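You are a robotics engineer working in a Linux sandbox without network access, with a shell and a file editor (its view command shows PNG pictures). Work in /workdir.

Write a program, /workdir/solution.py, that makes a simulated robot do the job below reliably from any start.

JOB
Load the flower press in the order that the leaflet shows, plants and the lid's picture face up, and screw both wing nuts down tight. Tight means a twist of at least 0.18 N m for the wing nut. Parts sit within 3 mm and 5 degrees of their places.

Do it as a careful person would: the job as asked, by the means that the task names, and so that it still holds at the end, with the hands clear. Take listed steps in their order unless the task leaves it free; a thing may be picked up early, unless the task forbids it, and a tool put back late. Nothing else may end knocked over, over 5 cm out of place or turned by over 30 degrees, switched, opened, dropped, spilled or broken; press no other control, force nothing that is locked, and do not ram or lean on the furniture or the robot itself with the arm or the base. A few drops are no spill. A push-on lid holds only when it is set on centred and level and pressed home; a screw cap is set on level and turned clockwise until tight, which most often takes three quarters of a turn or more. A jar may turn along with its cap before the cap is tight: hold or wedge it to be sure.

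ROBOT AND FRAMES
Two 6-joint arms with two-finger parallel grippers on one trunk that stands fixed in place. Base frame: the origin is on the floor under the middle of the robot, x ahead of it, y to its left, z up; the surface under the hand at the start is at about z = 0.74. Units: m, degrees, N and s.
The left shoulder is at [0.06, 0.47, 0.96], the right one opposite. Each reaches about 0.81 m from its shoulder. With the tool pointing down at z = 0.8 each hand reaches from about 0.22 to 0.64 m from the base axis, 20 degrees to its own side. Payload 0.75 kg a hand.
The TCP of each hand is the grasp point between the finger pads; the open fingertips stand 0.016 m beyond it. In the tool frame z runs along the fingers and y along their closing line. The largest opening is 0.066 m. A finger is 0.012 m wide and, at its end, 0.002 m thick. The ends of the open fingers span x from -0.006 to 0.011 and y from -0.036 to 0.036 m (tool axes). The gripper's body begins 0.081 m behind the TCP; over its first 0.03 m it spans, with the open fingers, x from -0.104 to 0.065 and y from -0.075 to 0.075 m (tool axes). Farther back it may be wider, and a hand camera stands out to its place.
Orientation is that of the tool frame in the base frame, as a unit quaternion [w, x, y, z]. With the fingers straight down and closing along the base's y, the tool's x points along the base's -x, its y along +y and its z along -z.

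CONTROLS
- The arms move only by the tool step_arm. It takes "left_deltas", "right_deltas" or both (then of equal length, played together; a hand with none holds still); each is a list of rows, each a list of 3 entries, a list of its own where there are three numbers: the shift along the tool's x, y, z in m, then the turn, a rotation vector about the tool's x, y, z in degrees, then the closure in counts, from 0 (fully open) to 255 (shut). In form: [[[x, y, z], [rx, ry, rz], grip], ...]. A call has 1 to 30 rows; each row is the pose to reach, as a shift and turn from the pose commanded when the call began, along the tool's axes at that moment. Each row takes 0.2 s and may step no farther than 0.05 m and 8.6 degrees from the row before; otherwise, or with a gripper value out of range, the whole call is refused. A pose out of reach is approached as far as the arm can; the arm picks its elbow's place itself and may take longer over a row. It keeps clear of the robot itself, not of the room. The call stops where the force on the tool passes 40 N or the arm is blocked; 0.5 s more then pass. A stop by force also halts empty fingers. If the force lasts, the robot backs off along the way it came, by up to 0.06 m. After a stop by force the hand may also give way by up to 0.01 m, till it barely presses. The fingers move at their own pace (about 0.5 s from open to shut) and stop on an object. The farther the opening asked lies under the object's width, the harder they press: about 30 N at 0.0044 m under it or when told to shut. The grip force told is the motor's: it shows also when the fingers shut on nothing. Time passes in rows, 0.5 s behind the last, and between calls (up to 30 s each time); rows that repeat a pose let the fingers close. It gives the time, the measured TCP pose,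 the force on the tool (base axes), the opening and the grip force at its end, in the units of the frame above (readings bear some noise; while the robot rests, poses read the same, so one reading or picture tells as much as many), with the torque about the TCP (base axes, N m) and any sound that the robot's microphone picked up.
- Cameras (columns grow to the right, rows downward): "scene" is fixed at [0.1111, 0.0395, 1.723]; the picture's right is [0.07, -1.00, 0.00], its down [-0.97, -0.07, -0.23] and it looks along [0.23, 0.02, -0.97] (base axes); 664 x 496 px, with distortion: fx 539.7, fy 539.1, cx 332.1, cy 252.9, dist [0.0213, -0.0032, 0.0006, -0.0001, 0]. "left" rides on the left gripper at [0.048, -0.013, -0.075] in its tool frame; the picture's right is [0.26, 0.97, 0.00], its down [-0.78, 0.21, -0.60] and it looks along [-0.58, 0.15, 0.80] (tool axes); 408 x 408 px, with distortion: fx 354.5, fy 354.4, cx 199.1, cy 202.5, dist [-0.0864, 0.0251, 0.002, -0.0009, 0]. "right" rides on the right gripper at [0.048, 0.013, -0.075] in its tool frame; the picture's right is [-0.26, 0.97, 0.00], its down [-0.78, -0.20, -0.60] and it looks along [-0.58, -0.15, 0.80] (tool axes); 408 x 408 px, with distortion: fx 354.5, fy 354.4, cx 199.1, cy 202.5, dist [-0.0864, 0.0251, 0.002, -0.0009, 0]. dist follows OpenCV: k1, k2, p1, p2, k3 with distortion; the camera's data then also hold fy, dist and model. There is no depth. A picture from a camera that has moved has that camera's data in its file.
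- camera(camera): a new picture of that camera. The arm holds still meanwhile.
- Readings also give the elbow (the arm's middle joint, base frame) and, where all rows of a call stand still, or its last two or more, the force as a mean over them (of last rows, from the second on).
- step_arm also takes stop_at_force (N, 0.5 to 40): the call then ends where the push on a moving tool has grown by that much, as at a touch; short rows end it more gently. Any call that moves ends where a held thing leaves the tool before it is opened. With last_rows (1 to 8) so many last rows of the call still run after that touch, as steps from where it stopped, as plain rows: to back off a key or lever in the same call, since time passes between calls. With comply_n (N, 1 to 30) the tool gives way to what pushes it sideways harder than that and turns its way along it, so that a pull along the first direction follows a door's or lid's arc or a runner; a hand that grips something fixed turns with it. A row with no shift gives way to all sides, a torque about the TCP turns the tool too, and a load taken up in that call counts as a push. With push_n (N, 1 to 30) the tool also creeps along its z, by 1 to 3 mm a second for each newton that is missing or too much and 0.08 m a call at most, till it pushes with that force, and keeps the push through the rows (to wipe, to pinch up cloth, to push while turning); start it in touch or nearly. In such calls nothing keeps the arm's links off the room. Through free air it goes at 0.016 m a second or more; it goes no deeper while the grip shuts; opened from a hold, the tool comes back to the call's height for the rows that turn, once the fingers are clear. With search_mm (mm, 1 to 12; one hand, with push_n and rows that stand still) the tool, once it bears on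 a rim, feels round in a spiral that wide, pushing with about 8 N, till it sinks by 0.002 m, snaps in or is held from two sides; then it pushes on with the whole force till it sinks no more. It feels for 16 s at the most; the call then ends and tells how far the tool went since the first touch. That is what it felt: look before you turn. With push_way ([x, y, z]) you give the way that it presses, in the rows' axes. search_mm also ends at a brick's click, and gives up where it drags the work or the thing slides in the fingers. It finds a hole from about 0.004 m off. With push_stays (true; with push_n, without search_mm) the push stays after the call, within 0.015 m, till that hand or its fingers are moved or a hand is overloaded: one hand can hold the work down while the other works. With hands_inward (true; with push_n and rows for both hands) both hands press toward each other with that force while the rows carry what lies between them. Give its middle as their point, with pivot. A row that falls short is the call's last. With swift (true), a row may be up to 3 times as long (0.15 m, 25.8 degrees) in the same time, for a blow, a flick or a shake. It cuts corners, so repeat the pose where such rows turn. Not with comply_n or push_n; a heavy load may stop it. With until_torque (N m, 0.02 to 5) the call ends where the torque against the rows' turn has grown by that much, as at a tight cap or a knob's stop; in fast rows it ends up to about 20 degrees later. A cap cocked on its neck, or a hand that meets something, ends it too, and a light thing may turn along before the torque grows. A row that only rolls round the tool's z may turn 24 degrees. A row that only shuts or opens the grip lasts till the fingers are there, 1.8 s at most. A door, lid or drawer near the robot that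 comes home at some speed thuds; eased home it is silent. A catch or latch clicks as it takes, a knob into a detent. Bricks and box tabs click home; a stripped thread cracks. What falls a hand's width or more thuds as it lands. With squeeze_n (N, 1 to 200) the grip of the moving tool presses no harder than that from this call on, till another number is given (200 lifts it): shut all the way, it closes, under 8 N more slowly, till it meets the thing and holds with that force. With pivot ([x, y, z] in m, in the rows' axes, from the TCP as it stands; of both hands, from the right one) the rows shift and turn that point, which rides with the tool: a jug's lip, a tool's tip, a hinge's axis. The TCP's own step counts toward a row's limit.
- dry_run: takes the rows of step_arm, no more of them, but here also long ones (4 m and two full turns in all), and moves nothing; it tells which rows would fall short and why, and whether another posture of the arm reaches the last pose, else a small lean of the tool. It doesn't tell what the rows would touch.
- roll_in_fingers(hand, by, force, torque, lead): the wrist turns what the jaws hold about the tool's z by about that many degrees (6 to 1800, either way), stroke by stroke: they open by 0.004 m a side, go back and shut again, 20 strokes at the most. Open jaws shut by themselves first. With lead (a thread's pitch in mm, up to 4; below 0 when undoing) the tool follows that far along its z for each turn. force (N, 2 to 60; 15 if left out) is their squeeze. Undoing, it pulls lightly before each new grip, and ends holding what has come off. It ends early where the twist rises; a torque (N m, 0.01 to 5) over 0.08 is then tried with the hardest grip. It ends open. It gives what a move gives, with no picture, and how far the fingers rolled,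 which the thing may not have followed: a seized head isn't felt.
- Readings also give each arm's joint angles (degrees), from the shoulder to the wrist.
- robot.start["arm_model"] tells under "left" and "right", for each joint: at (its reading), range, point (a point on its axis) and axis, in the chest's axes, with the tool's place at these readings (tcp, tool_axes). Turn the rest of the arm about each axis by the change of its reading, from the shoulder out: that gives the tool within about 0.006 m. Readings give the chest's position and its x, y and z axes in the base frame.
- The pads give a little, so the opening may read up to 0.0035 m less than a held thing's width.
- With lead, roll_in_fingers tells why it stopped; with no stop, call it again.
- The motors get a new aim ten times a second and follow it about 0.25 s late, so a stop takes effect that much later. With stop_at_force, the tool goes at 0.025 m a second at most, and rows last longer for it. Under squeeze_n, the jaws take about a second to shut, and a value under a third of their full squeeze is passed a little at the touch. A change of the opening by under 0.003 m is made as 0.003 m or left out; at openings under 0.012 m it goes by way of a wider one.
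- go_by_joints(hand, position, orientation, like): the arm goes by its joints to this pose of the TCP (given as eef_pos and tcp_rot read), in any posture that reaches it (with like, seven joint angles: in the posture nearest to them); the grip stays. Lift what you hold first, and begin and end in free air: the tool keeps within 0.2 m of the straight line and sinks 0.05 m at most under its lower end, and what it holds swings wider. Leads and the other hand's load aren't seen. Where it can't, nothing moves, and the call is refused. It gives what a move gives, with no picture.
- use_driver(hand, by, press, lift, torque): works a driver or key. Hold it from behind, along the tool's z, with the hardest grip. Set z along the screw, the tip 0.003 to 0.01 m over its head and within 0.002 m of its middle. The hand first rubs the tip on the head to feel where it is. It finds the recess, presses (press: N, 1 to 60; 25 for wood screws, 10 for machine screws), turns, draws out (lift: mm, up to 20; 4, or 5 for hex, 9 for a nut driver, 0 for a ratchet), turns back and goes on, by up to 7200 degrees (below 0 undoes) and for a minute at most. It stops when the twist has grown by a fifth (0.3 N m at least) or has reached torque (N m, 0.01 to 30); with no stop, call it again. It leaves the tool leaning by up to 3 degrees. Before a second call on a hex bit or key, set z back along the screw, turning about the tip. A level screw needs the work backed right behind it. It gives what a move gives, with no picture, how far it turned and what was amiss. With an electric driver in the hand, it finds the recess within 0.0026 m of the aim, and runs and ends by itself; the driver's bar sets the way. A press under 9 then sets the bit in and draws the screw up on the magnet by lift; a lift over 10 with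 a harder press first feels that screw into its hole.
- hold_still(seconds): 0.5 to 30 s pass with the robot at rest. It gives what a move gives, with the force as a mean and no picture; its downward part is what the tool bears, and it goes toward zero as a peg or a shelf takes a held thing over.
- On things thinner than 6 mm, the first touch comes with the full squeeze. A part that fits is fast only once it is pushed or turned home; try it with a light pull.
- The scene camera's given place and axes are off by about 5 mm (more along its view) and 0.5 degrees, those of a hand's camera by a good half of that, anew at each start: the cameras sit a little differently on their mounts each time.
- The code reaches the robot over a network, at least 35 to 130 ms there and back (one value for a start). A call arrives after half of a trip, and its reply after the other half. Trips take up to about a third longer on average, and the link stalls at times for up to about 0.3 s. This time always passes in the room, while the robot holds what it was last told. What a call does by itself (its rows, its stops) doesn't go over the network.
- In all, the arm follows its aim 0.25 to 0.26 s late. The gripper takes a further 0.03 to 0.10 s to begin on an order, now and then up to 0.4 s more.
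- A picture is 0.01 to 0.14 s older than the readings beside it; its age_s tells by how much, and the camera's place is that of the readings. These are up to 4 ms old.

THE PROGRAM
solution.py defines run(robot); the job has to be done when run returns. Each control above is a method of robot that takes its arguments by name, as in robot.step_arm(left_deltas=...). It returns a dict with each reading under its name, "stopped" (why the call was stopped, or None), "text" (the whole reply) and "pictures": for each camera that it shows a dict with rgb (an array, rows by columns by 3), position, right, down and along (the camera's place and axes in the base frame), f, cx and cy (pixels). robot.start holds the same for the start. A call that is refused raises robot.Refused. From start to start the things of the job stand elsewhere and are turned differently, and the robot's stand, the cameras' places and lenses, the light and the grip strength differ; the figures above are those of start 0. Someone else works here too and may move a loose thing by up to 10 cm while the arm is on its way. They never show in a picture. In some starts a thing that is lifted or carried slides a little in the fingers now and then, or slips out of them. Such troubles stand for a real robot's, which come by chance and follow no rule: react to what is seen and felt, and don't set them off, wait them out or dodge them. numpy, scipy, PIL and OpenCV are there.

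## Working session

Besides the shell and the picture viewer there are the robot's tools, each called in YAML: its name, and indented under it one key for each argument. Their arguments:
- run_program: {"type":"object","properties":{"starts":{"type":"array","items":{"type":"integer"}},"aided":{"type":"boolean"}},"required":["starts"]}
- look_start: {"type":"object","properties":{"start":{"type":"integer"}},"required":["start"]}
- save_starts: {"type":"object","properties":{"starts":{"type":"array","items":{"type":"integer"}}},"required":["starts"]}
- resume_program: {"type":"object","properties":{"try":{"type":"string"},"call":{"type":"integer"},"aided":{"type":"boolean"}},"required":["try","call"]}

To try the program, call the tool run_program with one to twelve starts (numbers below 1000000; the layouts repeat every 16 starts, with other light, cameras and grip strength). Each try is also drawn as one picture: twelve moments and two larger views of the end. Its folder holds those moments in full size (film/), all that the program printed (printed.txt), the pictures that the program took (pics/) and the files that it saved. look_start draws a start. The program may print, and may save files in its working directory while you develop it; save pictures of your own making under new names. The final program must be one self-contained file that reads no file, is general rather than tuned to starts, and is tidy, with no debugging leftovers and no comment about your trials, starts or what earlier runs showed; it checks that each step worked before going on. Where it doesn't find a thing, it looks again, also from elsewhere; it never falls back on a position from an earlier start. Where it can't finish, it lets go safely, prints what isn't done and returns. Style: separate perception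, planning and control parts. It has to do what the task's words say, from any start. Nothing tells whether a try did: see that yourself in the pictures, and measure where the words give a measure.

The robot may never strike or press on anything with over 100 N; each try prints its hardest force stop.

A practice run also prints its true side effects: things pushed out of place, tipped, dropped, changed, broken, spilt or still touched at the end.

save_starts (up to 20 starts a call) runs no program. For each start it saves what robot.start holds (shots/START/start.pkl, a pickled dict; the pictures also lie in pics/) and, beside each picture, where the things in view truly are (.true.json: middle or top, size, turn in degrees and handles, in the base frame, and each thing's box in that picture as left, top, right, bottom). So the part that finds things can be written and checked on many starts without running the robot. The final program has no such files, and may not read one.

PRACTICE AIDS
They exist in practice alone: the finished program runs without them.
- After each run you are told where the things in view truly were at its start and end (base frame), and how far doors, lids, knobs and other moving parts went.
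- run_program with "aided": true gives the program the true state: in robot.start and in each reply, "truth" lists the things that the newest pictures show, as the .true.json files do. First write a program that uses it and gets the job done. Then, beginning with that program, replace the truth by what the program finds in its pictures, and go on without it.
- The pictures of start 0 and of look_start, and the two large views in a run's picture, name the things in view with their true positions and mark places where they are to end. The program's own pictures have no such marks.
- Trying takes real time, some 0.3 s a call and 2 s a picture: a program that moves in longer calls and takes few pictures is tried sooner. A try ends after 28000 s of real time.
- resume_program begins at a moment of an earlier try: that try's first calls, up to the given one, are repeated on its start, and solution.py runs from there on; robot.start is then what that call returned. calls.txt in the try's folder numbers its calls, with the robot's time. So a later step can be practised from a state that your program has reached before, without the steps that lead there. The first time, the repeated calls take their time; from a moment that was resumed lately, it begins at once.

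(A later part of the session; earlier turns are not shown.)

```bash
cd /workdir && cat src/00_head.py src/20_belief.py
```

```text
"""Load the flower press as its leaflet shows and screw both wing nuts tight.

Parts of this file: geometry, the known shapes, perception, planning, control, and the job itself.
Lengths are in metres and angles in radians, unless a name or a comment says otherwise.
"""
import copy
import functools
import heapq
import itertools

import cv2
import numpy as np
from scipy.spatial import ConvexHull
from scipy.spatial.transform import Rotation

MM = 0.001
DEG = np.pi / 180
SIDES = ("left", "right")
OTHER = {"left": "right", "right": "left"}
UP = np.array([0.0, 0.0, 1.0])


class Trouble(Exception):
    """A step did not work out."""


class Stopped(Trouble):
    """A move was ended early by the robot."""


# ======================================================================================================
# Geometry: a pose is a 4 x 4 matrix; a twist is a shift and a turn about the pose's own origin
# ======================================================================================================

def unit(v):
    return v / (np.linalg.norm(v, axis=-1, keepdims=True) + 1e-12)


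def rotation(v):
    """Rotation matrix of a rotation vector."""
    x, y, z = v
    angle = (x * x + y * y + z * z) ** 0.5 + 1e-12
    k = np.array([[0, -z, y], [z, 0, -x], [-y, x, 0]]) / angle
    return np.eye(3) + np.sin(angle) * k + (1 - np.cos(angle)) * k @ k


def rotation_vector(matrix):
    return Rotation.from_matrix(matrix).as_rotvec()


def frame(axes=None, origin=(0, 0, 0)):
    pose = np.eye(4)
    if axes is not None:
        pose[:3, :3] = axes
    pose[:3, 3] = origin
    return pose


def shift(x=0.0, y=0.0, z=0.0):
    return frame(origin=(x, y, z))


def turn(x=0.0, y=0.0, z=0.0):
    return frame(rotation((x, y, z)))


def inverse(pose):
    return frame(pose[:3, :3].T, -pose[:3, :3].T @ pose[:3, 3])


def apply(pose, points):
    return np.asarray(points) @ pose[:3, :3].T + pose[:3, 3]


def nudged(pose, twist):
    return frame(rotation(twist[3:]) @ pose[:3, :3], pose[:3, 3] + twist[:3])


def twist_to(goal, pose):
    return np.r_[goal[:3, 3] - pose[:3, 3], rotation_vector(goal[:3, :3] @ pose[:3, :3].T)]


def twists_from(pose, poses):
    return np.c_[poses[:, :3, 3] - pose[:3, 3], Rotation.from_matrix(poses[:, :3, :3] @ pose[:3, :3].T).as_rotvec()]


def raised(pose, height):
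    return shift(z=height) @ pose


def heading(pose):
    return np.arctan2(pose[1, 0], pose[0, 0])


def slant(pose):
    return np.arccos(np.clip(pose[2, 2], -1, 1))


def wrapped(angle, period=2 * np.pi):
    return (angle + period / 2) % period - period / 2


def angle_about(axis, start, end):
    """The turn about a unit axis that brings one direction nearest to another."""
    return np.arctan2(axis @ np.cross(start, end), start @ end - (axis @ start) * (axis @ end))


def squared_up(matrix):
    u, _, vt = np.linalg.svd(matrix)
    return u @ vt


def spread(lengths, angles):
    """Standard deviations of a twist, from millimetres and degrees."""
    return np.r_[np.broadcast_to(lengths, 3) * MM, np.broadcast_to(angles, 3) * DEG]


DOWN = turn(y=np.pi)


class Kinematics:
    """One arm as its motors read it: waist, shoulder, elbow, forearm roll, wrist pitch, wrist roll."""

    JOINTS = [0, 1, 3, 4, 5, 6]

    def __init__(self, model, chest):
        self.zero = np.radians(model["at"])[self.JOINTS]
        self.limits = np.radians(model["range"])[self.JOINTS].T + np.outer([1, -1], [3, 1, 3, 3, 3, 3]) * DEG
        self.axes = unit(np.array(model["axis"])[self.JOINTS])
        self.points = np.array(model["point"])[self.JOINTS] + chest
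        self.tool = frame(squared_up(np.transpose(model["tool_axes"])), np.add(model["tcp"], chest))
        self.shoulder, elbow, wrist = self.points[[1, 2, 4]]
        self.upper, self.fore = np.linalg.norm(elbow - self.shoulder), np.linalg.norm(wrist - elbow)
        self.wrist_in_tool = apply(inverse(self.tool), wrist)
        self.big_zero = self.zero[:3] - self._big_joints(wrist)

    def chain(self, q):
        """The tool's pose, and a point on each joint's axis with that axis."""
        axes, origin = np.eye(3), np.zeros(3)
        points, directions = [], []
        for axis, point, angle in zip(self.axes, self.points, q - self.zero):
            points.append(axes @ point + origin)
            directions.append(axes @ axis)
            axes = axes @ rotation(axis * angle)
            origin = points[-1] - axes @ point
        return frame(axes, origin) @ self.tool, np.array(points), np.array(directions)

    def forward(self, q):
        return self.chain(q)[0]

    def jacobian(self, q):
        tool, points, axes = self.chain(q)
        return np.c_[np.cross(axes, tool[:3, 3] - points), axes].T

    def refined(self, q, tool):
        """Joint angles that agree both with rounded angles and with a rounded tool pose."""
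        weight = 1 / spread(0.05, 0.05)
        jacobian = self.jacobian(q) * weight[:, None]
        miss = twist_to(tool, self.forward(q)) * weight
        return q + np.linalg.solve(jacobian.T @ jacobian + np.eye(6) / (0.05 * DEG) ** 2, jacobian.T @ miss)

    def read(self, reply, side):
        w, x, y, z = reply[side + "_tcp_rot"]
        tool = frame(Rotation.from_quat([x, y, z, w]).as_matrix(), reply[side + "_eef_pos"])
        return self.refined(np.radians(reply[side + "_joint angles"])[self.JOINTS], tool)

    def load(self, q):
        """Rough torque of the arm's own weight on each joint, in N m."""
        tool, points, axes = self.chain(q)
        centres = np.array([(points[1] + points[2]) / 2, points[3], apply(tool, (-0.01, 0, -0.11))])
        weights = np.array([[0, 0, 0], [8, 7, 8], [0, 7, 8], [0, 0, 8], [0, 0, 8], [0, 0, 8]])
        levers = weights @ centres - weights.sum(1)[:, None] * points
        return axes[:, 1] * levers[:, 0] - axes[:, 0] * levers[:, 1]

    def stretch(self, tool):
        return np.linalg.norm(apply(tool, self.wrist_in_tool) - self.shoulder) / (self.upper + self.fore)

    def _big_joints(self, wrist):
        x, y, z = wrist - self.shoulder
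        cosine = (x * x + y * y + z * z - self.upper ** 2 - self.fore ** 2) / (2 * self.upper * self.fore)
        bend = np.arccos(np.clip(cosine, -1, 1))
        lean = np.arctan2(np.hypot(x, y), z) - np.arctan2(self.fore * np.sin(bend),
                                                          self.upper + self.fore * np.cos(bend))
        return np.array([self.axes[0, 2] * np.arctan2(y, x), lean, bend])

    def posture(self, tool):
        """Joint angles for a tool pose, elbow up and wrist bent down; limits are not looked at."""
        q = self.zero.copy()
        q[:3] = self.big_zero + self._big_joints(apply(tool, self.wrist_in_tool))
        rest = tool[:3, :3] @ self.tool[:3, :3].T
        for axis, angle in zip(self.axes[:3], q - self.zero):
            rest = rotation(-axis * angle) @ rest
        roll, pitch, spin = self.axes[3:]
        bend = angle_about(pitch, roll, spin)
        by_pitch = np.sign(bend) * np.arccos(np.clip(roll @ rest @ spin, -1, 1)) - bend
        by_roll = angle_about(roll, rotation(pitch * by_pitch) @ spin, rest @ spin)
        rest = rotation(-pitch * by_pitch) @ rotation(-roll * by_roll) @ rest
        q[3:] = wrapped(q[3:] + [by_roll, by_pitch, angle_about(spin, pitch, rest @ pitch)])
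        return q

    def wind(self, q):
        """How far the wrist is wound back for a clockwise turn of a tool that points down."""
        return -np.sign(self.axes[5] @ self.tool[:3, 2]) * q[5]

    def strain(self, q):
        """How awkward a posture is: a nearly straight arm is unsteady, and a wrist near its limits is short of room."""
        return (35 * DEG / (q[2] - self.big_zero[2])) ** 2 + (20 * DEG / q[4]) ** 2 + (q[5] / (150 * DEG)) ** 4

    def comfortable(self, q, margin=0.0):
        """Whether a posture keeps clear of the joints' limits, of full stretch and of a straight wrist."""
        room = margin * DEG * np.array([2, 1, 5, 5, 5, 8])
        inside = np.all(q > self.limits[0] + room) and np.all(q < self.limits[1] - room)
        bent = q[2] - self.big_zero[2] > 16 * DEG + room[2] and q[4] > 12 * DEG + room[4]
        return bool(inside and bent and abs(q[3]) < 125 * DEG - room[3])


# ======================================================================================================
# Perception I: what is believed about cameras, hands and things, and how pictures correct it
# ======================================================================================================

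class Belief:
    """Everything that is uncertain, as one Gaussian. Its owners keep the index of their own part."""

    def __init__(self):
        self.mean, self.covariance = np.zeros(0), np.zeros((0, 0))

    def add(self, deviations):
        count = len(deviations)
        self.mean = np.pad(self.mean, (0, count))
        self.covariance = np.pad(self.covariance, (0, count))
        index = np.arange(len(self.mean) - count, len(self.mean))
        self.loosen(index, deviations)
        return index

    def loosen(self, index, deviations, keep=1.0):
        """Keep a share of what is known of a part, and add new doubt."""
        self.mean[index] *= keep
        self.covariance[index] *= keep
        self.covariance[:, index] *= keep
        self.covariance[index, index] += np.square(deviations)

    def sensitivity(self, items):
        """How the poses of the items move with the state: six rows for each."""
        matrix = np.zeros((6 * len(items), len(self.mean)))
        for row, item in enumerate(items):
            pose = item.pose()
            for i in item.index():
                self.mean[i] += 1e-6
                moved = item.pose()
                self.mean[i] -= 1e-6
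                spin = moved[:3, :3] @ pose[:3, :3].T
                matrix[6 * row:6 * row + 6, i] = np.r_[moved[:3, 3] - pose[:3, 3], spin[[2, 0, 1], [1, 2, 0]]] / 1e-6
        return matrix

    def doubt(self, item):
        """Covariance of an item's pose."""
        matrix = self.sensitivity([item])
        return matrix @ self.covariance @ matrix.T


class Hand:
    """Where a tool truly is for what the motors read: offsets of joints and stand, and give under load."""

    STRAY = spread(0.5, 0.12)

    def __init__(self, belief, kinematics, q):
        self.belief, self.kinematics, self.q, self.gap = belief, kinematics, q, OPEN_GAP
        self.offsets = belief.add(np.array([0.9, 0.9, 0.9, 2.8, 2.8, 2.8]) * DEG)
        self.give = belief.add(np.array([0, 0.15, 0.2, 0.6, 0.6, 0]) * DEG)
        self.stand = belief.add(spread(12, (0.3, 0.3, 0.05)))
        self.stray = belief.add(self.STRAY)

    def index(self):
        return np.r_[self.offsets, self.give, self.stand, self.stray]

    def moved_to(self, q, gap):
        """Take new readings. What the model cannot explain is forgotten as the posture changes."""
        keep = np.exp(-np.linalg.norm(q - self.q) / (40 * DEG) - 0.02)
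        self.belief.loosen(self.stray, self.STRAY * np.sqrt(1 - keep ** 2), keep)
        self.q, self.gap = q, gap

    def true_joints(self, q):
        state = self.belief.mean
        return q + state[self.offsets] + state[self.give] * self.kinematics.load(q)

    def true_stand(self):
        shoulder = frame(origin=self.kinematics.shoulder)
        return nudged(shoulder, self.belief.mean[self.stand]) @ inverse(shoulder)

    def distance(self, point):
        """How far a point lies from the shoulder, seen from above."""
        return np.linalg.norm((point - apply(self.true_stand(), self.kinematics.shoulder))[:2])

    def pose(self, q=None):
        tool = self.kinematics.forward(self.true_joints(self.q if q is None else q))
        return nudged(self.true_stand() @ tool, self.belief.mean[self.stray])

    def posture(self, tool, margin=0.0):
        """The readings at which the tool truly has this pose, or None where the arm cannot work."""
        state = self.belief.mean
        goal = inverse(self.true_stand()) @ nudged(tool, -state[self.stray])
        if self.kinematics.stretch(goal) > 0.998:
            return None
        true = self.kinematics.posture(goal)
        q = true - state[self.offsets] - state[self.give] * self.kinematics.load(true)
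        return q if self.kinematics.comfortable(q, margin) else None

    def parts(self, q=None, gap=None):
        q = self.q if q is None else q
        links = [(solid, self.true_stand() @ pose) for solid, pose in link_parts(self.kinematics, self.true_joints(q))]
        return gripper_parts(self.pose(q), self.gap if gap is None else gap) + links


class Thing:
    """A camera or a body. Its pose is an uncertain twist of an anchor, in the room or on its holder."""

    def __init__(self, belief, anchor, deviations=None, holder=None, shape=None, kind=None):
        self.belief, self.anchor, self.holder, self.shape, self.kind = belief, anchor, holder, shape, kind
        self.own = belief.add([] if deviations is None else deviations)

    def index(self):
        return np.r_[self.own, self.holder.index()] if self.holder else self.own

    def carried(self):
        return isinstance(self.holder, Hand)

    def local(self):
        return nudged(self.anchor, self.belief.mean[self.own]) if len(self.own) else self.anchor

    def pose(self):
        return self.holder.pose() @ self.local() if self.holder else self.local()

    def put(self, pose, deviations, holder=None):
        """Start afresh from a pose in the room; the deviations are along the holder's axes."""
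        self.holder, self.anchor = holder, inverse(holder.pose()) @ pose if holder else pose
        self.belief.loosen(self.own, deviations, keep=0.0)

    def loosen(self, deviations):
        self.belief.loosen(self.own, deviations)

    def parts(self):
        pose = self.pose()
        return [(solid, pose) for solid in self.shape.solids]


class View:
    """A picture, with the lens model and the camera that took it."""

    def __init__(self, picture, camera):
        self.camera = camera
        self.image = np.asarray(picture["rgb"], np.float32)
        self.focal = np.array([picture["f"], picture.get("fy", picture["f"])])
        self.centre = np.array([picture["cx"], picture["cy"]])
        self.distortion = np.array(picture.get("dist", np.zeros(5)), float)
        self.size = np.array(self.image.shape[1::-1])

    def pixels(self, points):
        """Where points in the camera's own frame are seen."""
        depth = np.maximum(points[..., 2], 1e-3)
        x, y = np.clip(points[..., 0] / depth, -1.2, 1.2), np.clip(points[..., 1] / depth, -1.2, 1.2)
        k1, k2, p1, p2, k3 = self.distortion.tolist()
        r2 = x * x + y * y
        gain = 1 + r2 * (k1 + r2 * (k2 + r2 * k3))
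        return np.stack([x * gain + 2 * p1 * x * y + p2 * (r2 + 2 * x * x),
                         y * gain + 2 * p2 * x * y + p1 * (r2 + 2 * y * y)], -1) * self.focal + self.centre

    def project(self, points):
        return self.pixels(apply(inverse(self.camera.pose()), points))

    def on_level(self, pixels, z):
        """The points at height z that these pixels show."""
        lens = np.array([[self.focal[0], 0, self.centre[0]], [0, self.focal[1], self.centre[1]], [0, 0, 1]])
        flat = cv2.undistortPoints(np.reshape(pixels, (-1, 1, 2)).astype(float), lens, self.distortion)[:, 0]
        pose = self.camera.pose()
        rays = np.c_[flat, np.ones(len(flat))] @ pose[:3, :3].T
        return pose[:3, 3] + rays * ((z - pose[2, 3]) / np.minimum(rays[:, 2], -1e-3))[:, None]

    def shows(self, pixels, border=2):
        return np.all((pixels > border) & (pixels < self.size - 1 - border), -1)

    def sample(self, pixels, image=None):
        grid = pixels.astype(np.float32).reshape(len(pixels), -1, 2)
        image = self.image if image is None else image
        values = cv2.remap(image, grid, None, cv2.INTER_LINEAR, borderMode=cv2.BORDER_REPLICATE)
        return values.reshape(pixels.shape[:-1] + image.shape[2:])


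def picture_pose(picture):
    axes = np.column_stack([picture["right"], picture["down"], picture["along"]])
    return frame(squared_up(axes), picture["position"])


class Edges:
    """The outline of one thing in one view: where it is expected, and where it is found within reach (pixels)."""

    def __init__(self, view, thing, screens, reach):
        self.view, self.thing, self.reach = view, thing, reach
        camera, pose = view.camera.pose(), thing.pose()
        to_camera = inverse(camera) @ pose
        points, tangents, edge = thing.shape.outline(inverse(to_camera)[:3, 3], reach / view.focal[0])
        pixels = view.pixels(apply(to_camera, points))
        seen = view.shows(pixels, 4) & (apply(to_camera, points)[:, 2] > 0.02)
        if seen.any():
            seen[seen] = ~hidden(screens, camera[:3, 3], apply(pose, points[seen]))
        along = unit(view.pixels(apply(to_camera, points + 1e-4 * tangents)) - pixels)[seen]
        self.points, self.edge, self.pixels = points[seen], edge[seen], pixels[seen]
        self.normals = np.c_[-along[:, 1], along[:, 0]]
        self.found = np.zeros(len(self.points), bool)
        if seen.any() and reach > 0:
            border = thing.shape.border[np.linalg.norm(thing.shape.border - self.points[:, None], axis=2).argmin(1)]
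            self._search(along, np.median(view.sample(view.pixels(apply(to_camera, border))), 0))

    def _search(self, along, inside):
        steps = np.arange(-self.reach - 2, self.reach + 2.01, 0.5)
        lines = self.pixels[:, None] + steps[:, None] * self.normals[:, None]
        profiles = sum(self.view.sample(lines + side * along[:, None]) for side in (-0.8, 0, 0.8)) / 3
        strength, liking = self.thing.shape.contrast(profiles, inside)
        steps = steps[1:-1]
        peaks = (strength > np.roll(strength, 1, 1)) & (strength >= np.roll(strength, -1, 1)) & (strength > 5)
        score = strength * liking * peaks * (np.abs(steps) <= self.reach) * np.exp(-0.7 * (steps / self.reach) ** 2)
        rows, best = np.arange(len(score)), np.clip(score.argmax(1), 1, len(steps) - 2)
        before, top, after = (strength[rows, best + i] for i in (-1, 0, 1))
        offset = steps[best] + np.clip(0.25 * (before - after) / np.minimum(before - 2 * top + after, -1e-6), -.5, .5)
        self.found = score[rows, best] > 1
        self.pixels = self.pixels + (offset[:, None] - self.thing.shape.SWELL) * self.normals

    def misses(self, camera, pose):
        expected = self.view.pixels(apply(inverse(camera) @ pose, self.points))
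        return ((self.pixels - expected) * self.normals).sum(1)

    def agreeing(self):
        """Which points of the outline lie on an edge of the picture."""
        camera, pose = self.view.camera.pose(), self.thing.pose()
        distances = np.linalg.norm(apply(pose, self.points) - camera[:3, 3], axis=1)
        return self.found & (np.abs(self.misses(camera, pose)) < np.maximum(1, 0.5 * MM * self.view.focal[0] / distances))

    def equations(self, camera, pose):
        """Normal equations for the twists of the camera and the thing.

        Blur may move a whole edge or swell a whole outline, so many points of it do not count as independent.
        """
        points = apply(pose, self.points)
        local = apply(inverse(camera), points)
        slope = self.normals * self.view.focal / local[:, 2:]
        slope = np.c_[slope, -(slope * local[:, :2]).sum(1) / local[:, 2]] @ camera[:3, :3].T
        miss = self.misses(camera, pose)
        weight = self.found / (1 + (miss / max(0.5, self.reach / 3)) ** 2) ** 2 / max(0.4, self.reach / 3) ** 2
        shared = np.c_[0.15 * (self.edge[:, None] == np.unique(self.edge)), np.full(len(miss), 0.3)]
        rows = np.c_[-slope, -np.cross(points - camera[:3, 3], slope), slope, np.cross(points - pose[:3, 3], slope), miss]
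        weighted = shared * weight[:, None]
        coupling = weighted.T @ rows
        normal = rows.T @ (rows * weight[:, None])
        normal -= coupling.T @ np.linalg.solve(np.eye(shared.shape[1]) + shared.T @ weighted, coupling)
        return normal[:12, :12], normal[:12, 12]


class Fit:
    """Moves the belief until the outlines of some things lie on a picture's edges. To be kept or undone."""

    def __init__(self, view, things, screens, reaches=(8, 5, 3, 2, 1.5), guess=None):
        self.belief = belief = view.camera.belief
        self.items, self.start = [view.camera] + things, belief.mean.copy()
        sensitivity = belief.sensitivity(self.items)
        self.gain = belief.covariance @ sensitivity.T
        self.doubt = sensitivity @ self.gain
        self.pull = np.zeros(len(self.doubt))
        if guess is not None:
            self.pull[:6] = np.linalg.solve(self.doubt[:6, :6], twist_to(guess, view.camera.pose()))
            belief.mean = self.start + self.gain @ self.pull
        for reach in reaches:
            parts = screens()
            self.edges = [Edges(view, thing, [part for owner, part in parts if owner is not thing], reach)
                          for thing in things]
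            for _ in range(3):
                self._improve()
        self.agreeing = {edges.thing: edges.agreeing() for edges in self.edges}
        self.support = {thing: (agreeing.sum(), len(agreeing)) for thing, agreeing in self.agreeing.items()}

    def _improve(self):
        size = len(self.pull)
        self.information, gradient = np.zeros((size, size)), np.zeros(size)
        camera = self.items[0].pose()
        for i, edges in enumerate(self.edges, 1):
            if edges.found.any():
                index = np.r_[0:6, 6 * i:6 * i + 6]
                normal, slope = edges.equations(camera, edges.thing.pose())
                self.information[np.ix_(index, index)] += normal
                gradient[index] += slope
        self.system = np.eye(size) + self.information @ self.doubt
        self.pull = np.linalg.solve(self.system, gradient + self.information @ self.doubt @ self.pull)
        self.belief.mean = self.start + self.gain @ self.pull

    def share(self):
        """The share of the visible outlines that was found, and the number of points found."""
        found, expected = np.sum(list(self.support.values()), 0)
        return found / max(expected, 1), found

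    def verdict(self, thing):
        """Whether the picture shows a thing at its pose; None if it shows too little of it.

        The long edges of a slab would fit anywhere along them, so an end or a hole has to fit too.
        """
        if thing not in self.agreeing:
            return False
        agreeing, edge = self.agreeing[thing], self.edges[self.items.index(thing) - 1].edge
        if len(agreeing) < 15:
            return None
        if thing.kind == "nut" or agreeing.mean() < 0.5:
            return bool(agreeing.mean() >= 0.5)
        ends = [agreeing[edge == number].mean() for number in (0, 2, 4, 5) if (edge == number).sum() > 4]
        return bool(max(ends) > 0.5) if ends else None

    def keep(self):
        change = self.gain @ np.linalg.solve(self.system, self.information) @ self.gain.T
        self.belief.covariance -= (change + change.T) / 2

    def undo(self):
        self.belief.mean = self.start


def anneal(score, poses, factor, stages, rng, population=1500):
    """Random search for the best of some poses, ever finer.

    score(poses, blur) rates a stack of poses; factor turns unit noise into twists; each stage gives the blur,
    how many poses survive it, and how widely their offspring scatter.
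    """
    for blur, survivors, scatter in stages:
        rating = score(poses, blur)
        order = np.argsort(-rating)[:survivors]
        best, best_rating = poses[order[0]], rating[order[0]]
        poses = scattered(np.repeat(poses[order], population // survivors, 0), factor * scatter, rng)
        poses[0] = best
    return best, best_rating


def scattered(poses, factor, rng):
    twists = rng.normal(size=(len(poses), 6)) @ factor.T
    poses = poses.copy()
    poses[:, :3, :3] = Rotation.from_rotvec(twists[:, 3:]).as_matrix() @ poses[:, :3, :3]
    poses[:, :3, 3] += twists[:, :3]
    return poses


def edge_field(view, blur):
    """For each pixel the direction of its colour edge, as a double-angle vector of at most unit length."""
    smooth = cv2.GaussianBlur(np.sqrt(view.image), (0, 0), 0.8)
    dx, dy = (cv2.Sobel(smooth, cv2.CV_32F, *order) / 8 for order in ((1, 0), (0, 1)))
    xx, yy, xy = (dx * dx).sum(2), (dy * dy).sum(2), (dx * dy).sum(2)
    field = np.dstack([xx - yy, 2 * xy]) / (xx + yy + 0.15)[..., None]
    return cv2.GaussianBlur(field, (0, 0), blur) * np.float32(np.hypot(1, blur / 1.5))


def edge_agreement(view, field, pixels, along):
    """How well outline points with these directions agree with an edge field, from 0 to 1 each."""
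    x, y = np.moveaxis(unit(along), -1, 0)
    values = view.sample(pixels, field)
    return np.clip(values[..., 0] * (y * y - x * x) - values[..., 1] * 2 * x * y, 0, 1) * view.shows(pixels)


def search_camera(view, things, rng):
    """The camera pose, within what is believed of it, at which the things' outlines best fit the picture."""
    camera, doubt = view.camera.pose(), view.camera.belief.doubt(view.camera)
    factor = np.linalg.cholesky(doubt + np.diag(spread(0.3, 0.1) ** 2))
    points, tangents = [], []
    for thing in things:
        pose, rim = thing.pose(), np.flatnonzero(thing.shape.edge < 4)[::3]
        points.append(apply(pose, thing.shape.points[rim]))
        tangents.append(np.cross(UP, thing.shape.normals[rim]) @ pose[:3, :3].T)
    points, tangents = np.vstack(points), np.vstack(tangents)
    near = view.shows(view.project(points), -40)
    if near.sum() < 10:
        return camera
    points, along = points[near], (view.project(points + 1e-4 * tangents) - view.project(points))[near]

    def score(poses, blur):
        pixels = view.pixels((points - poses[:, None, :3, 3]) @ poses[:, :3, :3])
        surprise = np.square(np.linalg.solve(factor, twists_from(camera, poses).T)).sum(0)
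        return edge_agreement(view, edge_field(view, blur), pixels, along).sum(1) - 0.15 * surprise

    stages = ((8, 60, 0.3), (5, 30, 0.12), (3, 15, 0.05), (1.5, 5, 0.025), (1.5, 1, 0))
    return anneal(score, scattered(np.tile(camera, (4000, 1, 1)), 1.2 * factor, rng), factor, stages, rng)[0]
```

```bash
cd /workdir && cat src/10_shapes.py; cat dev/dbg.py dev/r.py dev/x3.py
```

```text
# ======================================================================================================
# Shapes of the things and of the robot
# ======================================================================================================

WORK_MIDDLE = np.array([0.45, 0.1])
TABLE_Z = 0.740
BOARD_Z = 0.746
REST_Z = 0.755
BASE_Z = 0.758
BOLT_Z = 0.792
HOLES = np.array([[-0.076, 0, 0], [0.076, 0, 0]])
HOLE_RADIUS = 0.0037
PLATE_LENGTH, PLATE_WIDTH = 0.180, 0.056
OPEN_GAP = 0.0661
FINGERTIP = np.array([0.0038, 0, 0.016])


class Solid:
    """A convex body, given by its corners."""

    def __init__(self, corners):
        self.corners = np.array(corners, float)
        faces = np.unique(ConvexHull(self.corners).equations.round(5), axis=0)
        self.normals, self.offsets = faces[:, :3], faces[:, 3]
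        start, end = np.transpose(list(itertools.combinations(self.corners, 2)), (1, 0, 2))
        long = np.linalg.norm(end - start, axis=1) > 0.04
        self.skin = np.vstack([self.corners] + [(start + share * (end - start))[long] for share in (0.25, 0.5, 0.75)])

    def distance(self, points):
        return (points @ self.normals.T + self.offsets).max(-1)

    def hides(self, eye, points, margin):
        rate = (points - eye) @ self.normals.T
        meets = (margin - self.normals @ eye - self.offsets) / np.where(rate == 0, 1e-12, rate)
        enters, leaves = np.where(rate < 0, meets, 0).max(1), np.where(rate >= 0, meets, 1).min(1)
        return (enters > 0) & (enters < leaves)


def box(x, y, z):
    return Solid(list(itertools.product(x, y, z)))


def ring(radius, count, z=0.0):
    angles = np.arange(count) * 2 * np.pi / count
    return np.c_[radius * np.cos(angles), radius * np.sin(angles), np.full(count, z)]


def between(start, end, fractions):
    return np.asarray(start) + np.outer(fractions, np.subtract(end, start))


class Slab:
    """A flat oblong. Its origin is the middle of its top face, with x along its length."""

    SWELL = 0.1  # by so many pixels its edges are seen too far out

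    def __init__(self, length, width, thickness, holes=False, corner=0.003, side_share=0.0):
        self.length, self.width, self.thickness, self.side_share = length, width, thickness, side_share
        self.solids = [box((-length / 2, length / 2), (-width / 2, width / 2), (-thickness, 0))]
        points, normals = [], []
        for normal, out, run in zip(ring(1, 4), [length / 2, width / 2] * 2, [width / 2, length / 2] * 2):
            steps = np.linspace(corner - run, run - corner, int(2 * run / max(0.004, corner / 2)))
            points.append(out * normal + np.outer(steps, np.cross(UP, normal)))
            normals.append(np.tile(normal, (len(steps), 1)))
        for hole in HOLES if holes else ():
            points.append(hole + ring(HOLE_RADIUS, 12))
            normals.append(-ring(1, 12))
        self.edge = np.concatenate([np.full(len(p), i) for i, p in enumerate(points)])
        self.points, self.normals = np.vstack(points), np.vstack(normals)
        self.border = (self.points - min(0.004, width / 8) * self.normals)[self.edge < 4]
        self.rim = np.vstack([self.points[self.edge < 4][::2], self.solids[0].corners])

    def outline(self, eye, reach):
        """Points, tangents and edge numbers of the top face, with the face on the tangents' left.

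        A thin side face moves the edge that is seen down by side_share of it; with None, such edges are left
        out. So are holes, while the search for edges reaches farther (reach, as an angle) than their radius.
        """
        points = self.points.copy()
        facing = ((eye - points) * self.normals).sum(1) > 0
        keep = (self.edge < 4) | (reach * np.linalg.norm(eye - points, axis=1) < 0.8 * HOLE_RADIUS)
        if self.side_share is None:
            keep &= ~facing
        else:
            points[facing, 2] -= self.side_share * self.thickness
        return points[keep], np.cross(UP, self.normals[keep]), self.edge[keep]

    @staticmethod
    def contrast(profiles, inside):
        """Edge strength: how fast the colour leaves that of the face, the first departure counting most."""
        away = np.linalg.norm(profiles - inside, axis=2)
        change = np.linalg.norm(profiles[:, 2:] - profiles[:, :-2], axis=2)
        before = np.pad(away, ((0, 0), (3, 0)), "edge")[:, :change.shape[1]]
        return change, (away[:, 2:] > away[:, :-2]) / (1 + (before / (20 + 0.2 * np.linalg.norm(inside))) ** 2)


class Block(Slab):
    """A wooden slab that is told from the dark board by its whole silhouette, whatever lies on it."""

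    SWELL = -0.5

    def __init__(self, length, width, thickness):
        super().__init__(length, width, thickness, side_share=1.0)

    @staticmethod
    def contrast(profiles, inside):
        """Edge strength: the last fall of the colour's warmth."""
        level = profiles[..., 0] - profiles[..., 2]
        beyond = np.pad(level, ((0, 0), (0, 4)), "edge")[:, 6:] - level.min(1, keepdims=True)
        return level[:, :-2] - level[:, 2:], 1 / (1 + (beyond / 12) ** 2)


class Fingers:
    """The edges of the open fingers that a hand's own camera sees, in the tool frame."""

    SWELL = 0.0
    # x, distance outside the pad and z of: the tip's two ends, the far edge's end, the outer edge's ends (mm)
    NEARER = [(9.5, 0, 19.0), (-3.6, 0, 19.7), (-7.2, 0, -25), (15.7, 10.8, -15), (7.86, 2, 16)]
    FARTHER = [(9.5, 0, 15.4), (-1.39, 0, 15.42), (-9.8, 0, -25), (15.7, 10.14, -15), (8.11, 2, 16)]

    def __init__(self, side, gap):
        points, tangents = [], []
        for sign in (-1, 1):
            corners = np.array(self.NEARER if (sign < 0) == (side == "left") else self.FARTHER) * MM
            a, b, c, d, e = (corners + [0, gap / 2, 0]) * [1, sign, 1]
            for start, end, fractions in ((a, b, np.linspace(0.25, 0.75, 8)), (b, c, np.linspace(0.06, 0.9, 16)),
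                                          (d, e, np.linspace(0.2, 0.85, 14))):
                points.append(between(start, end, fractions))
                tangents.append(np.tile(sign * unit(end - start), (len(fractions), 1)))
        self.edge = np.concatenate([np.full(len(p), i) for i, p in enumerate(points)])
        self.points, self.tangents = np.vstack(points), np.vstack(tangents)
        self.border, self.solids = self.points, []

    def outline(self, eye, reach):
        return self.points, self.tangents, self.edge

    @staticmethod
    def contrast(profiles, inside):
        """Edge strength: the first rise from black."""
        level = profiles.max(2)
        return level[:, 2:] - level[:, :-2], 15 / (15 + np.maximum.accumulate(level, 1)[:, :-2])


def redness(colours):
    """From 0 to 1: how surely colours belong to a wing nut."""
    red, green, blue = np.moveaxis(colours, -1, 0)
    return np.clip(((red - np.maximum(green, blue) - 0.6 * np.abs(green - blue)) / (red + green + 25) - 0.1) / 0.3, 0, 1)


class WingNut:
    """A wing nut. Its origin is the middle of its underside, with z along the bore and x along the wings."""

    SWELL = 0.0
    HUB = (8.0, 7.2, 12.1)  # radius at the foot and at the top, and height (mm)
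    WING = [(6.5, 2), (12.8, 2.8), (18.9, 10.3), (20, 14), (18.8, 19.2), (15.5, 21), (10.8, 20.3), (5.9, 12)]
    WING_THICKNESS = 3.5
    TIPS = np.array([[-0.020, 0, 0.014], [0.020, 0, 0.014]])

    def __init__(self):
        foot, top, height = np.array(self.HUB) * MM
        wing = np.array([(x, y * self.WING_THICKNESS / 2, z) for x, z in self.WING for y in (-1, 1)]) * MM
        self.solids = [Solid(np.r_[ring(foot, 20), ring(top, 20, height)]), Solid(wing), Solid(wing * [-1, 1, 1])]
        self.corners = np.vstack([solid.corners for solid in self.solids])
        self.border = np.array([solid.corners.mean(0) for solid in self.solids])
        self.rim, self.middle = self.corners, np.array([0, 0, 0.010])

    def outline(self, eye, reach):
        """Points, tangents and part numbers of the silhouette."""
        sight = unit(self.middle - eye)
        across = unit(np.cross(sight, np.eye(3)[np.abs(sight).argmin()]))
        points, tangents, edge = [], [], []
        for number, solid in enumerate(self.solids):
            rays = solid.corners - eye
            flat = rays @ np.c_[across, np.cross(across, sight)] / (rays @ sight)[:, None]
            loop = solid.corners[ConvexHull(flat).vertices]
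            runs = np.roll(loop, -1, 0) - loop
            ends = np.cumsum(np.linalg.norm(runs, axis=1))
            marks = np.arange(0.5 * MM, ends[-1], 1.2 * MM)
            run = np.searchsorted(ends, marks)
            rim = loop[run] + runs[run] + unit(runs[run]) * (marks - ends[run])[:, None]
            free = ~hidden([(other, np.eye(4)) for other in self.solids if other is not solid], eye,
                           2 * rim - eye, 0.6 * MM)
            points.append(rim[free])
            tangents.append(unit(runs[run])[free])
            edge.append(np.full(free.sum(), number))
        return np.vstack(points), np.vstack(tangents), np.concatenate(edge)

    @staticmethod
    def contrast(profiles, inside):
        """Edge strength: the fall of redness."""
        level = redness(profiles)
        return 60 * (level[:, :-2] - level[:, 2:]), 1.0


NUT = WingNut()
BOARD = Slab(0.4692, 0.3594, BOARD_Z - TABLE_Z, corner=0.02, side_share=None)
BASE = Block(0.200, 0.064, BASE_Z - BOARD_Z)
REST = Slab(0.120, 0.028, REST_Z - BOARD_Z)
PLATES = {"card": Slab(PLATE_LENGTH, PLATE_WIDTH, 0.004, holes=True),
          "pansy": Slab(PLATE_LENGTH, PLATE_WIDTH, 0.002, holes=True, side_share=0.35),
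          "fern": Slab(PLATE_LENGTH, PLATE_WIDTH, 0.002, holes=True, side_share=0.35),
          "lid": Slab(PLATE_LENGTH, PLATE_WIDTH, 0.012, holes=True)}
LEAFLET_ORDER = ("card", "pansy", "card", "fern", "card", "lid")

# The kit, in the frame of the base's top face: x along the base, y toward the leaflet
BOARD_PLACE = shift(0, -0.050, BOARD_Z - BASE_Z)
REST_PLACES = [shift(x, y, REST_Z - BASE_Z) for x in (-0.115, 0.115) for y in (-0.175, -0.087, 0.085)]
BOLTS = [Solid(hole + np.r_[ring(0.0025, 6), ring(0.0025, 6, BOLT_Z - BASE_Z)]) for hole in HOLES]
LEAFLET = Solid([(x, y, z + TABLE_Z - BASE_Z) for x in (-0.21, 0.21)
                 for y, z in ((0.1385, 0), (0.332, 0.265), (0.40, 0))])

# The gripper, in the tool frame; the y of a finger counts from its pad
FINGER = Solid([(x, y, z) for xs, back, z in (((-0.002, 0.0095), 0.002, 0.016), ((-0.019, 0.027), 0.027, -0.081))
                for x in xs for y in (0, back)])
PALM = [box((-0.030, 0.030), (-0.075, 0.075), (-0.111, -0.081)), box((-0.104, 0), (-0.025, 0.025), (-0.13, -0.081)),
        box((0.03, 0.07), (-0.035, 0.035), (-0.115, -0.068)), box((-0.05, 0.05), (-0.04, 0.04), (-0.23, -0.11))]
LINK = box((-0.055, 0.055), (-0.05, 0.05), (-0.03, 0.33))
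TRUNK = [(solid, np.eye(4)) for solid in [box((-0.3, 0.18), (-0.7, 0.7), (0.6, 0.835))]
         + [box((-0.1, 0.2), (y - 0.11, y + 0.11), (0.6, 0.955)) for y in (-0.47, 0.47)]]
CAMERA_MOUNTS = {"left": frame(rotation((-0.54367, -0.4187, 1.26389)), (0.0483, -0.0126, -0.0748)),
                 "right": frame(rotation((-0.44817, -0.58213, 1.75979)), (0.0481, 0.0127, -0.0749))}


def gripper_parts(tool, gap):
    """The solids of a gripper, each with its pose."""
    finger = shift(y=gap / 2)
    return [(FINGER, tool @ finger), (FINGER, tool @ np.diag([1, -1, 1, 1]) @ finger)] + [(s, tool) for s in PALM]


def turned(tool, angle):
    """A tool pose turned clockwise about the upright through the fingertips."""
    pivot = frame(origin=apply(tool, FINGERTIP))
    return pivot @ turn(z=-angle) @ inverse(pivot) @ tool


def link_parts(kinematics, q):
    """The solids of the upper arm and the forearm, each with its pose."""
    _, points, axes = kinematics.chain(q)
    parts = []
    for start, end in (points[[1, 2]], points[[2, 4]]):
        along = unit(end - start)
        parts.append((LINK, frame(np.c_[np.cross(axes[1], along), axes[1], along], start)))
    return parts


def hidden(parts, eye, points, margin=MM):
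    """Which points the parts hide from an eye."""
    behind = np.zeros(len(points), bool)
    for solid, pose in parts:
        back = inverse(pose)
        behind |= solid.hides(apply(back, eye), apply(back, points), margin)
    return behind


def floor(slabs, points, margin=0.0):
    """The height of what lies under each point, of slabs with their poses that are taken as larger by a margin."""
    heights = np.full(len(points), TABLE_Z)
    for shape, pose in slabs:
        local = apply(inverse(pose), points)
        over = np.all(np.abs(local[:, :2]) < np.array([shape.length, shape.width]) / 2 + margin, 1)
        heights = np.where(over, np.maximum(heights, points[:, 2] - local[:, 2] / pose[2, 2]), heights)
    return heights


def skin(parts):
    """Points spread over the parts."""
    return np.vstack([apply(pose, solid.skin) for solid, pose in parts])


def clearance(parts, points):
    """How near the points come to the parts; less than zero inside them."""
    return min((solid.distance(apply(inverse(pose), points)).min() for solid, pose in parts), default=1.0)


# ---------------- debugging aids
import pickle, time, traceback
np.set_printoptions(precision=1, suppress=True, linewidth=200)
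KIND={'corrugated card':'card','pansy blotter':'pansy','fern blotter':'fern','flower press lid':'lid','wing nut':'nut','flower press base':'base'}
def md(t): return t/spread(1,1)
DBG=dict(prof=True,n=0,truth=None,calls=0,save=True,depth=0,t=0)
def log(*a):
    with open('log.txt','a') as f: print('%4d %4.0f'%(DBG['calls'],DBG['t']),' '*DBG['depth'],*a,file=f)
_print=print
def print(*a,**k):
    _print(*a,**k)
    if not k: log('PRINT',*a)
def draw(view,fit=None,sc=2):
    im=cv2.resize((255*(view.image[:,:,::-1]/255)**.75).astype(np.uint8),None,fx=sc,fy=sc,interpolation=cv2.INTER_CUBIC)
    for e in (fit.edges if fit else []):
        if not len(e.points): continue
        u=view.project(apply(e.thing.pose(),e.points))
        for q,o in zip(u,fit.agreeing[e.thing]): cv2.circle(im,tuple(np.round(((q+.5)*sc-.5)*16).astype(int)),14,(255,255,0) if o else (255,0,255),-1,cv2.LINE_AA,4)
    return im
def _view(self,name):
    r=self.robot.camera(camera=name);DBG['calls']+=1;t=r.get('truth');DBG['truth']=(t['things'] if isinstance(t,dict) else t) or []
    if DBG.get('rec') is not None: DBG['rec'].append(dict(cam=name,pic=r['pictures'][name],q={s:h.q for s,h in self.scene.hands.items()},gap={s:h.gap for s,h in self.scene.hands.items()},truth=DBG['truth']))
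    v=View(r['pictures'][name],self.scene.cameras[name]);v.name=name;DBG['n']+=1;v.n=DBG['calls'];v.truth=DBG['truth'];return v
Rig.view=_view
_call=Rig.call
def call(self,name,**a):
    DBG['calls']+=1;r=_call(self,name,**a);DBG['t']=r['time_s'];return r
Rig.call=call
def vs_truth(sc,things,T):
    out=[];b=[t for t in T if t['name']=='flower press board']
    off=np.r_[np.array(b[0]['centre'][:2])-sc.board.pose()[:2,3],0] if b else DBG.get('off',np.zeros(3));DBG['off']=off
    for p in things:
        c=apply(p.pose(),NUT.middle if p.kind=='nut' else (0,0,.011) if p.kind=='base' else (0,0,-p.shape.thickness/2))+off
        C=[t for t in T if KIND.get(t['name'])==p.kind]
        if not C: continue
        t=min(C,key=lambda t:np.linalg.norm(t['centre']-c))
        out.append('%s%s y%.0f t%.0f/%d'%(p.kind,((c-t['centre'])/MM).round().astype(int),wrapped(heading(p.pose())-t['yaw']*DEG,np.pi)/DEG,slant(p.pose())/DEG,t['tilt']))
    return ' '.join(out)
_reg=Scene.register
def reg(self,view,*a,**k):
    f=_reg(self,view,*a,**k)
    log('pic',view.name,'FAILED' if f is None else '%.2f %d | '%f.share()+' '.join('%s %d/%d'%(t.kind,*c) for t,c in f.support.items() if c[1]>14 and t.kind not in('rest','board')))
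    if DBG['save']: cv2.imwrite('v%04d_%s.jpg'%(view.n,view.name),draw(view,f,1.5),[cv2.IMWRITE_JPEG_QUALITY,85])
    return f
Scene.register=reg
_follow=Scene.follow
def follow(self,views,doubts):
    try: _follow(self,views,doubts)
    finally:
        if views[0].truth: log('  vs',vs_truth(self,doubts,[t for v in views for t in v.truth]))
Scene.follow=follow
class _P(pickle.Pickler):
    def persistent_id(self,o):
        for k,v in _SH.items():
            if o is v: return k
        if isinstance(o,type) and globals().get(o.__name__) is o and o.__module__==Scene.__module__: return o.__name__
_SH=dict(NUT=NUT,BASE=BASE,BOARD=BOARD,REST=REST,**{'PLATES["%s"]'%k:v for k,v in PLATES.items()})
class _U(pickle.Unpickler):
    def persistent_load(self,k): return eval(k,globals())
def dump(job,name):
    with open(name+'.pkl','wb') as f: _P(f).dump((job.scene,{s:(a.command,a.bias,a.closure) for s,a in job.arms.items()},{k:v for k,v in job.__dict__.items() if k not in('rig','scene','arms')},DBG['calls']))
def short(a):
    if isinstance(a,Thing): return '%s@%s'%(a.kind,(a.pose()[:3,3]/MM).round().astype(int))+(' t%.0f'%(slant(a.pose())/DEG))
    if isinstance(a,Grip): return 'grip(%s w%.0f lean%.0f x%.0f c%.1f)'%(a.side,a.width/MM,slant(a.tool@DOWN)/DEG,apply(a.tool,FINGERTIP)[0]/MM,a.cost)+('->%s t%.0f lean%.0f'%((a.goal[:3,3]/MM).round().astype(int),slant(a.goal)/DEG,slant(a.goal@a.tool@DOWN)/DEG) if a.goal is not None else '')
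    if isinstance(a,np.ndarray): return str(a[:3,3]/MM) if a.shape==(4,4) else ''
    return str(a) if isinstance(a,(str,int,float,bool,np.bool_)) else ''
def traced(cls,*names):
    for name in names:
        def wrap(fn,name):
            def f(self,*a,**k):
                log(name.upper(),*[short(x) for x in a]);DBG['depth']+=2
                try: r=fn(self,*a,**k)
                except Trouble as e:
                    log('!!',str(e)[:200]);raise
                finally: DBG['depth']-=2
                if name in('survey','examine'):
                    log('=>',*[short(p) for p in [self.scene.base]+self.scene.pieces if p not in self.scene.stack and (name=='survey' or p is a[0])])
                    if DBG['truth']: log('  vs',vs_truth(self.scene,[p for p in self.scene.pieces if p not in self.scene.stack and (name=='survey' or p is a[0])],DBG.get('scene_truth',[])if name=='survey' else DBG['truth']))
                if name in('_search','seat','stroke','tighten','find_press'): log('->',r)
                return r
            return f
        setattr(cls,name,wrap(getattr(cls,name),name))
traced(Worker,'survey','examine','take','set_down','hold_over_bolts','recover')
traced(Job,'load','move_nut','start_nut','screw_down','stroke','slide_press','check_nuts','put_aside')
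traced(Scene,'_search','seat','find_press')
_survey=Worker.survey
def survey(self,*a,**k):
    name='survey%04d'%DBG['calls'];dump(self,name);DBG['rec']=[]
    try: _survey(self,*a,**k)
    finally: pickle.dump(DBG['rec'],open(name+'_views.pkl','wb'));DBG['rec']=None
Worker.survey=survey
_f2=Scene._fit_to
def _ft(self,sights,things):
    r=_f2(self,sights,things)
    if len(things)==1 and things[0] not in self.pieces: log('pic cand',short(things[0]),'share %.2f'%r)
    return r
Scene._fit_to=_ft
_v2=Rig.view
def _view2(self,name):
    v=_v2(self,name)
    if name=='scene': DBG['scene_truth']=v.truth
    return v
Rig.view=_view2
_thread=Worker.thread
def thread(self,thing,grip,place,bores,depth,gone_on):
    def g(at):
        r=gone_on(at);log('AT',at.ravel()/MM,r);return r
    return _thread(self,thing,grip,place,bores,depth,g)
Worker.thread=thread
_off=Arm.off_aim
def off_aim(self,m):
    r=_off(self,m);import sys
    if sys._getframe(1).f_code.co_name=='hold_over_bolts' or abs(m.mean(0)).max()>1e-9:
        l,o,a=self.way_down();log('miss' if sys._getframe(1).f_code.co_name=='hold_over_bolts' else '  aim',np.c_[(m-np.outer(m[:,2],l))@o,(m-np.outer(m[:,2],l))@a,m[:,2]].ravel()/MM,'%.2f'%r)
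    return r
Arm.off_aim=off_aim
def TT(r):
    t=r.get('truth');t=(t['things'] if isinstance(t,dict) else t) or []
    b=[x for x in t if x['name']=='flower press base'];mm=lambda x:(np.array(x['centre'])*1000).round().astype(int)
    if not b: return ''
    return 'base %s y%.0f '%(mm(b[0]),b[0]['yaw'])+' '.join('| nut%d z%d rel %.0f'%(x['centre'][1]<b[0]['centre'][1],mm(x)[2],(x['yaw']-b[0]['yaw'])%360) for x in t if x['name']=='wing nut' and x['centre'][2]>.78)+''.join(' | board %s y%.0f'%(mm(x)[:2],x['yaw']) for x in t if x['name']=='flower press board')
_twist=Arm.twist
def twist(self):
    t=_twist(self)
    if DBG.get('tw')!=DBG['calls']: DBG['tw']=DBG['calls'];log('twist %.2f wind %.0f gap %.1f z%.1f'%(t,self.wind()/DEG,self.hand.gap/MM,apply(self.hand.pose(),FINGERTIP)[2]/MM),self.rig.reply[self.side+'_ft_force'],TT(self.rig.reply))
    return t
Arm.twist=twist
_push=Arm.bear_on
def bear_on(self,push,angle=0,**o):
    _push(self,push,angle,**o)
    if not angle: log('  bear',push,'z%.1f'%(apply(self.hand.pose(),FINGERTIP)[2]/MM),self.rig.reply[self.side+'_ft_force'],TT(self.rig.reply))
Arm.bear_on=bear_on
_step=Job.step
def step(self):
    dump(self,'s%04d'%DBG['calls']);t0=time.time();_step(self)
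Job.step=step
_send=Arm.send
def send(self,poses,**o):
    try: _send(self,poses,**o)
    finally:
        r=self.rig.reply;extra=' '.join(l for l in r['text'].split('\n') if not (l.startswith('stops so far') and not r['stopped']) and not l.startswith(('left_','right_','time_s','chest','left joints allow','right joints allow')))[:300]
        with open('moves.txt','a') as f: f.write('%d %s n%d q %s cmd-q %s F %s gap %.1f %s\n'%(DBG['calls'],self.side[0],len(poses),self.hand.q/DEG,(self.kinematics.posture(poses[-1])-self.hand.q)/DEG,r[self.side+'_ft_force'],self.hand.gap*1000,extra))
        if extra.strip(): log('TEXT',extra[:200])
Arm.send=send
_run=run
def run(robot):
    import cProfile;t0=time.time();pr=cProfile.Profile() if DBG.get('prof') else None
    if pr: pr.enable()
    try: _run(robot)
    except Exception: print(traceback.format_exc()[-900:])
    if pr: pr.disable();pr.dump_stats('prof.out')
    print('calls',DBG['calls'],'robot s %.0f'%DBG['t'],'real s %.0f'%(time.time()-t0),'cpu %.0f'%time.process_time())
def resume_from(path):
    def init(self,robot):
        self.rig=rig=Rig.__new__(Rig);rig.robot=robot;rig.scene,A,rest,DBG['calls']=_U(open(path,'rb')).load();rig.reply=robot.start;rig.arms={s:Arm(rig,s) for s in SIDES}
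        for s,a in rig.arms.items(): a.command,a.bias,a.closure=A[s]
        self.scene,self.arms=rig.scene,rig.arms;self.__dict__.update(rest);keep=set(self.examined);survey=Job.survey
        def once(self,*a,**k): Job.survey=survey;self.examined|=keep
        Job.survey=once
    Job.__init__=init
resume_from('/workdir/runs/040_start24/s0717.pkl')
_i0=Job.__init__
def _i1(self,robot):
    _i0(self,robot);self.checked=False;self.turning=None;self.running_twist={s:[0.06] for s in SIDES}
Job.__init__=_i1
resume_from('/workdir/runs/040_start24/s0717.pkl')
def run(robot):
    job=Job(robot);job.checked=False;job.running_twist=[0.1];scene=job.scene
    def wait(n):
        job.rig.view('scene')
        for i in range(n): job.rig.call('hold_still',seconds=8);log('wait',TT(job.rig.reply))
    try:
        while len(scene.tight)<2:
            n=len(scene.tight);job.step()
            if len(scene.tight)>n: wait(2 if n==0 else 8)
        for k in range(2):
            for bolt in (1,0) if k==0 else (0,1):
                scene.tight.remove(scene.nut_on(bolt));job.examine(scene.nut_on(bolt));job.screw_down(bolt,'left',-np.inf);wait(2)
            wait(5)
        job.slide_press(np.eye(4));wait(6);job.check_nuts();wait(2)
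    except Exception: print(traceback.format_exc()[-900:])
```

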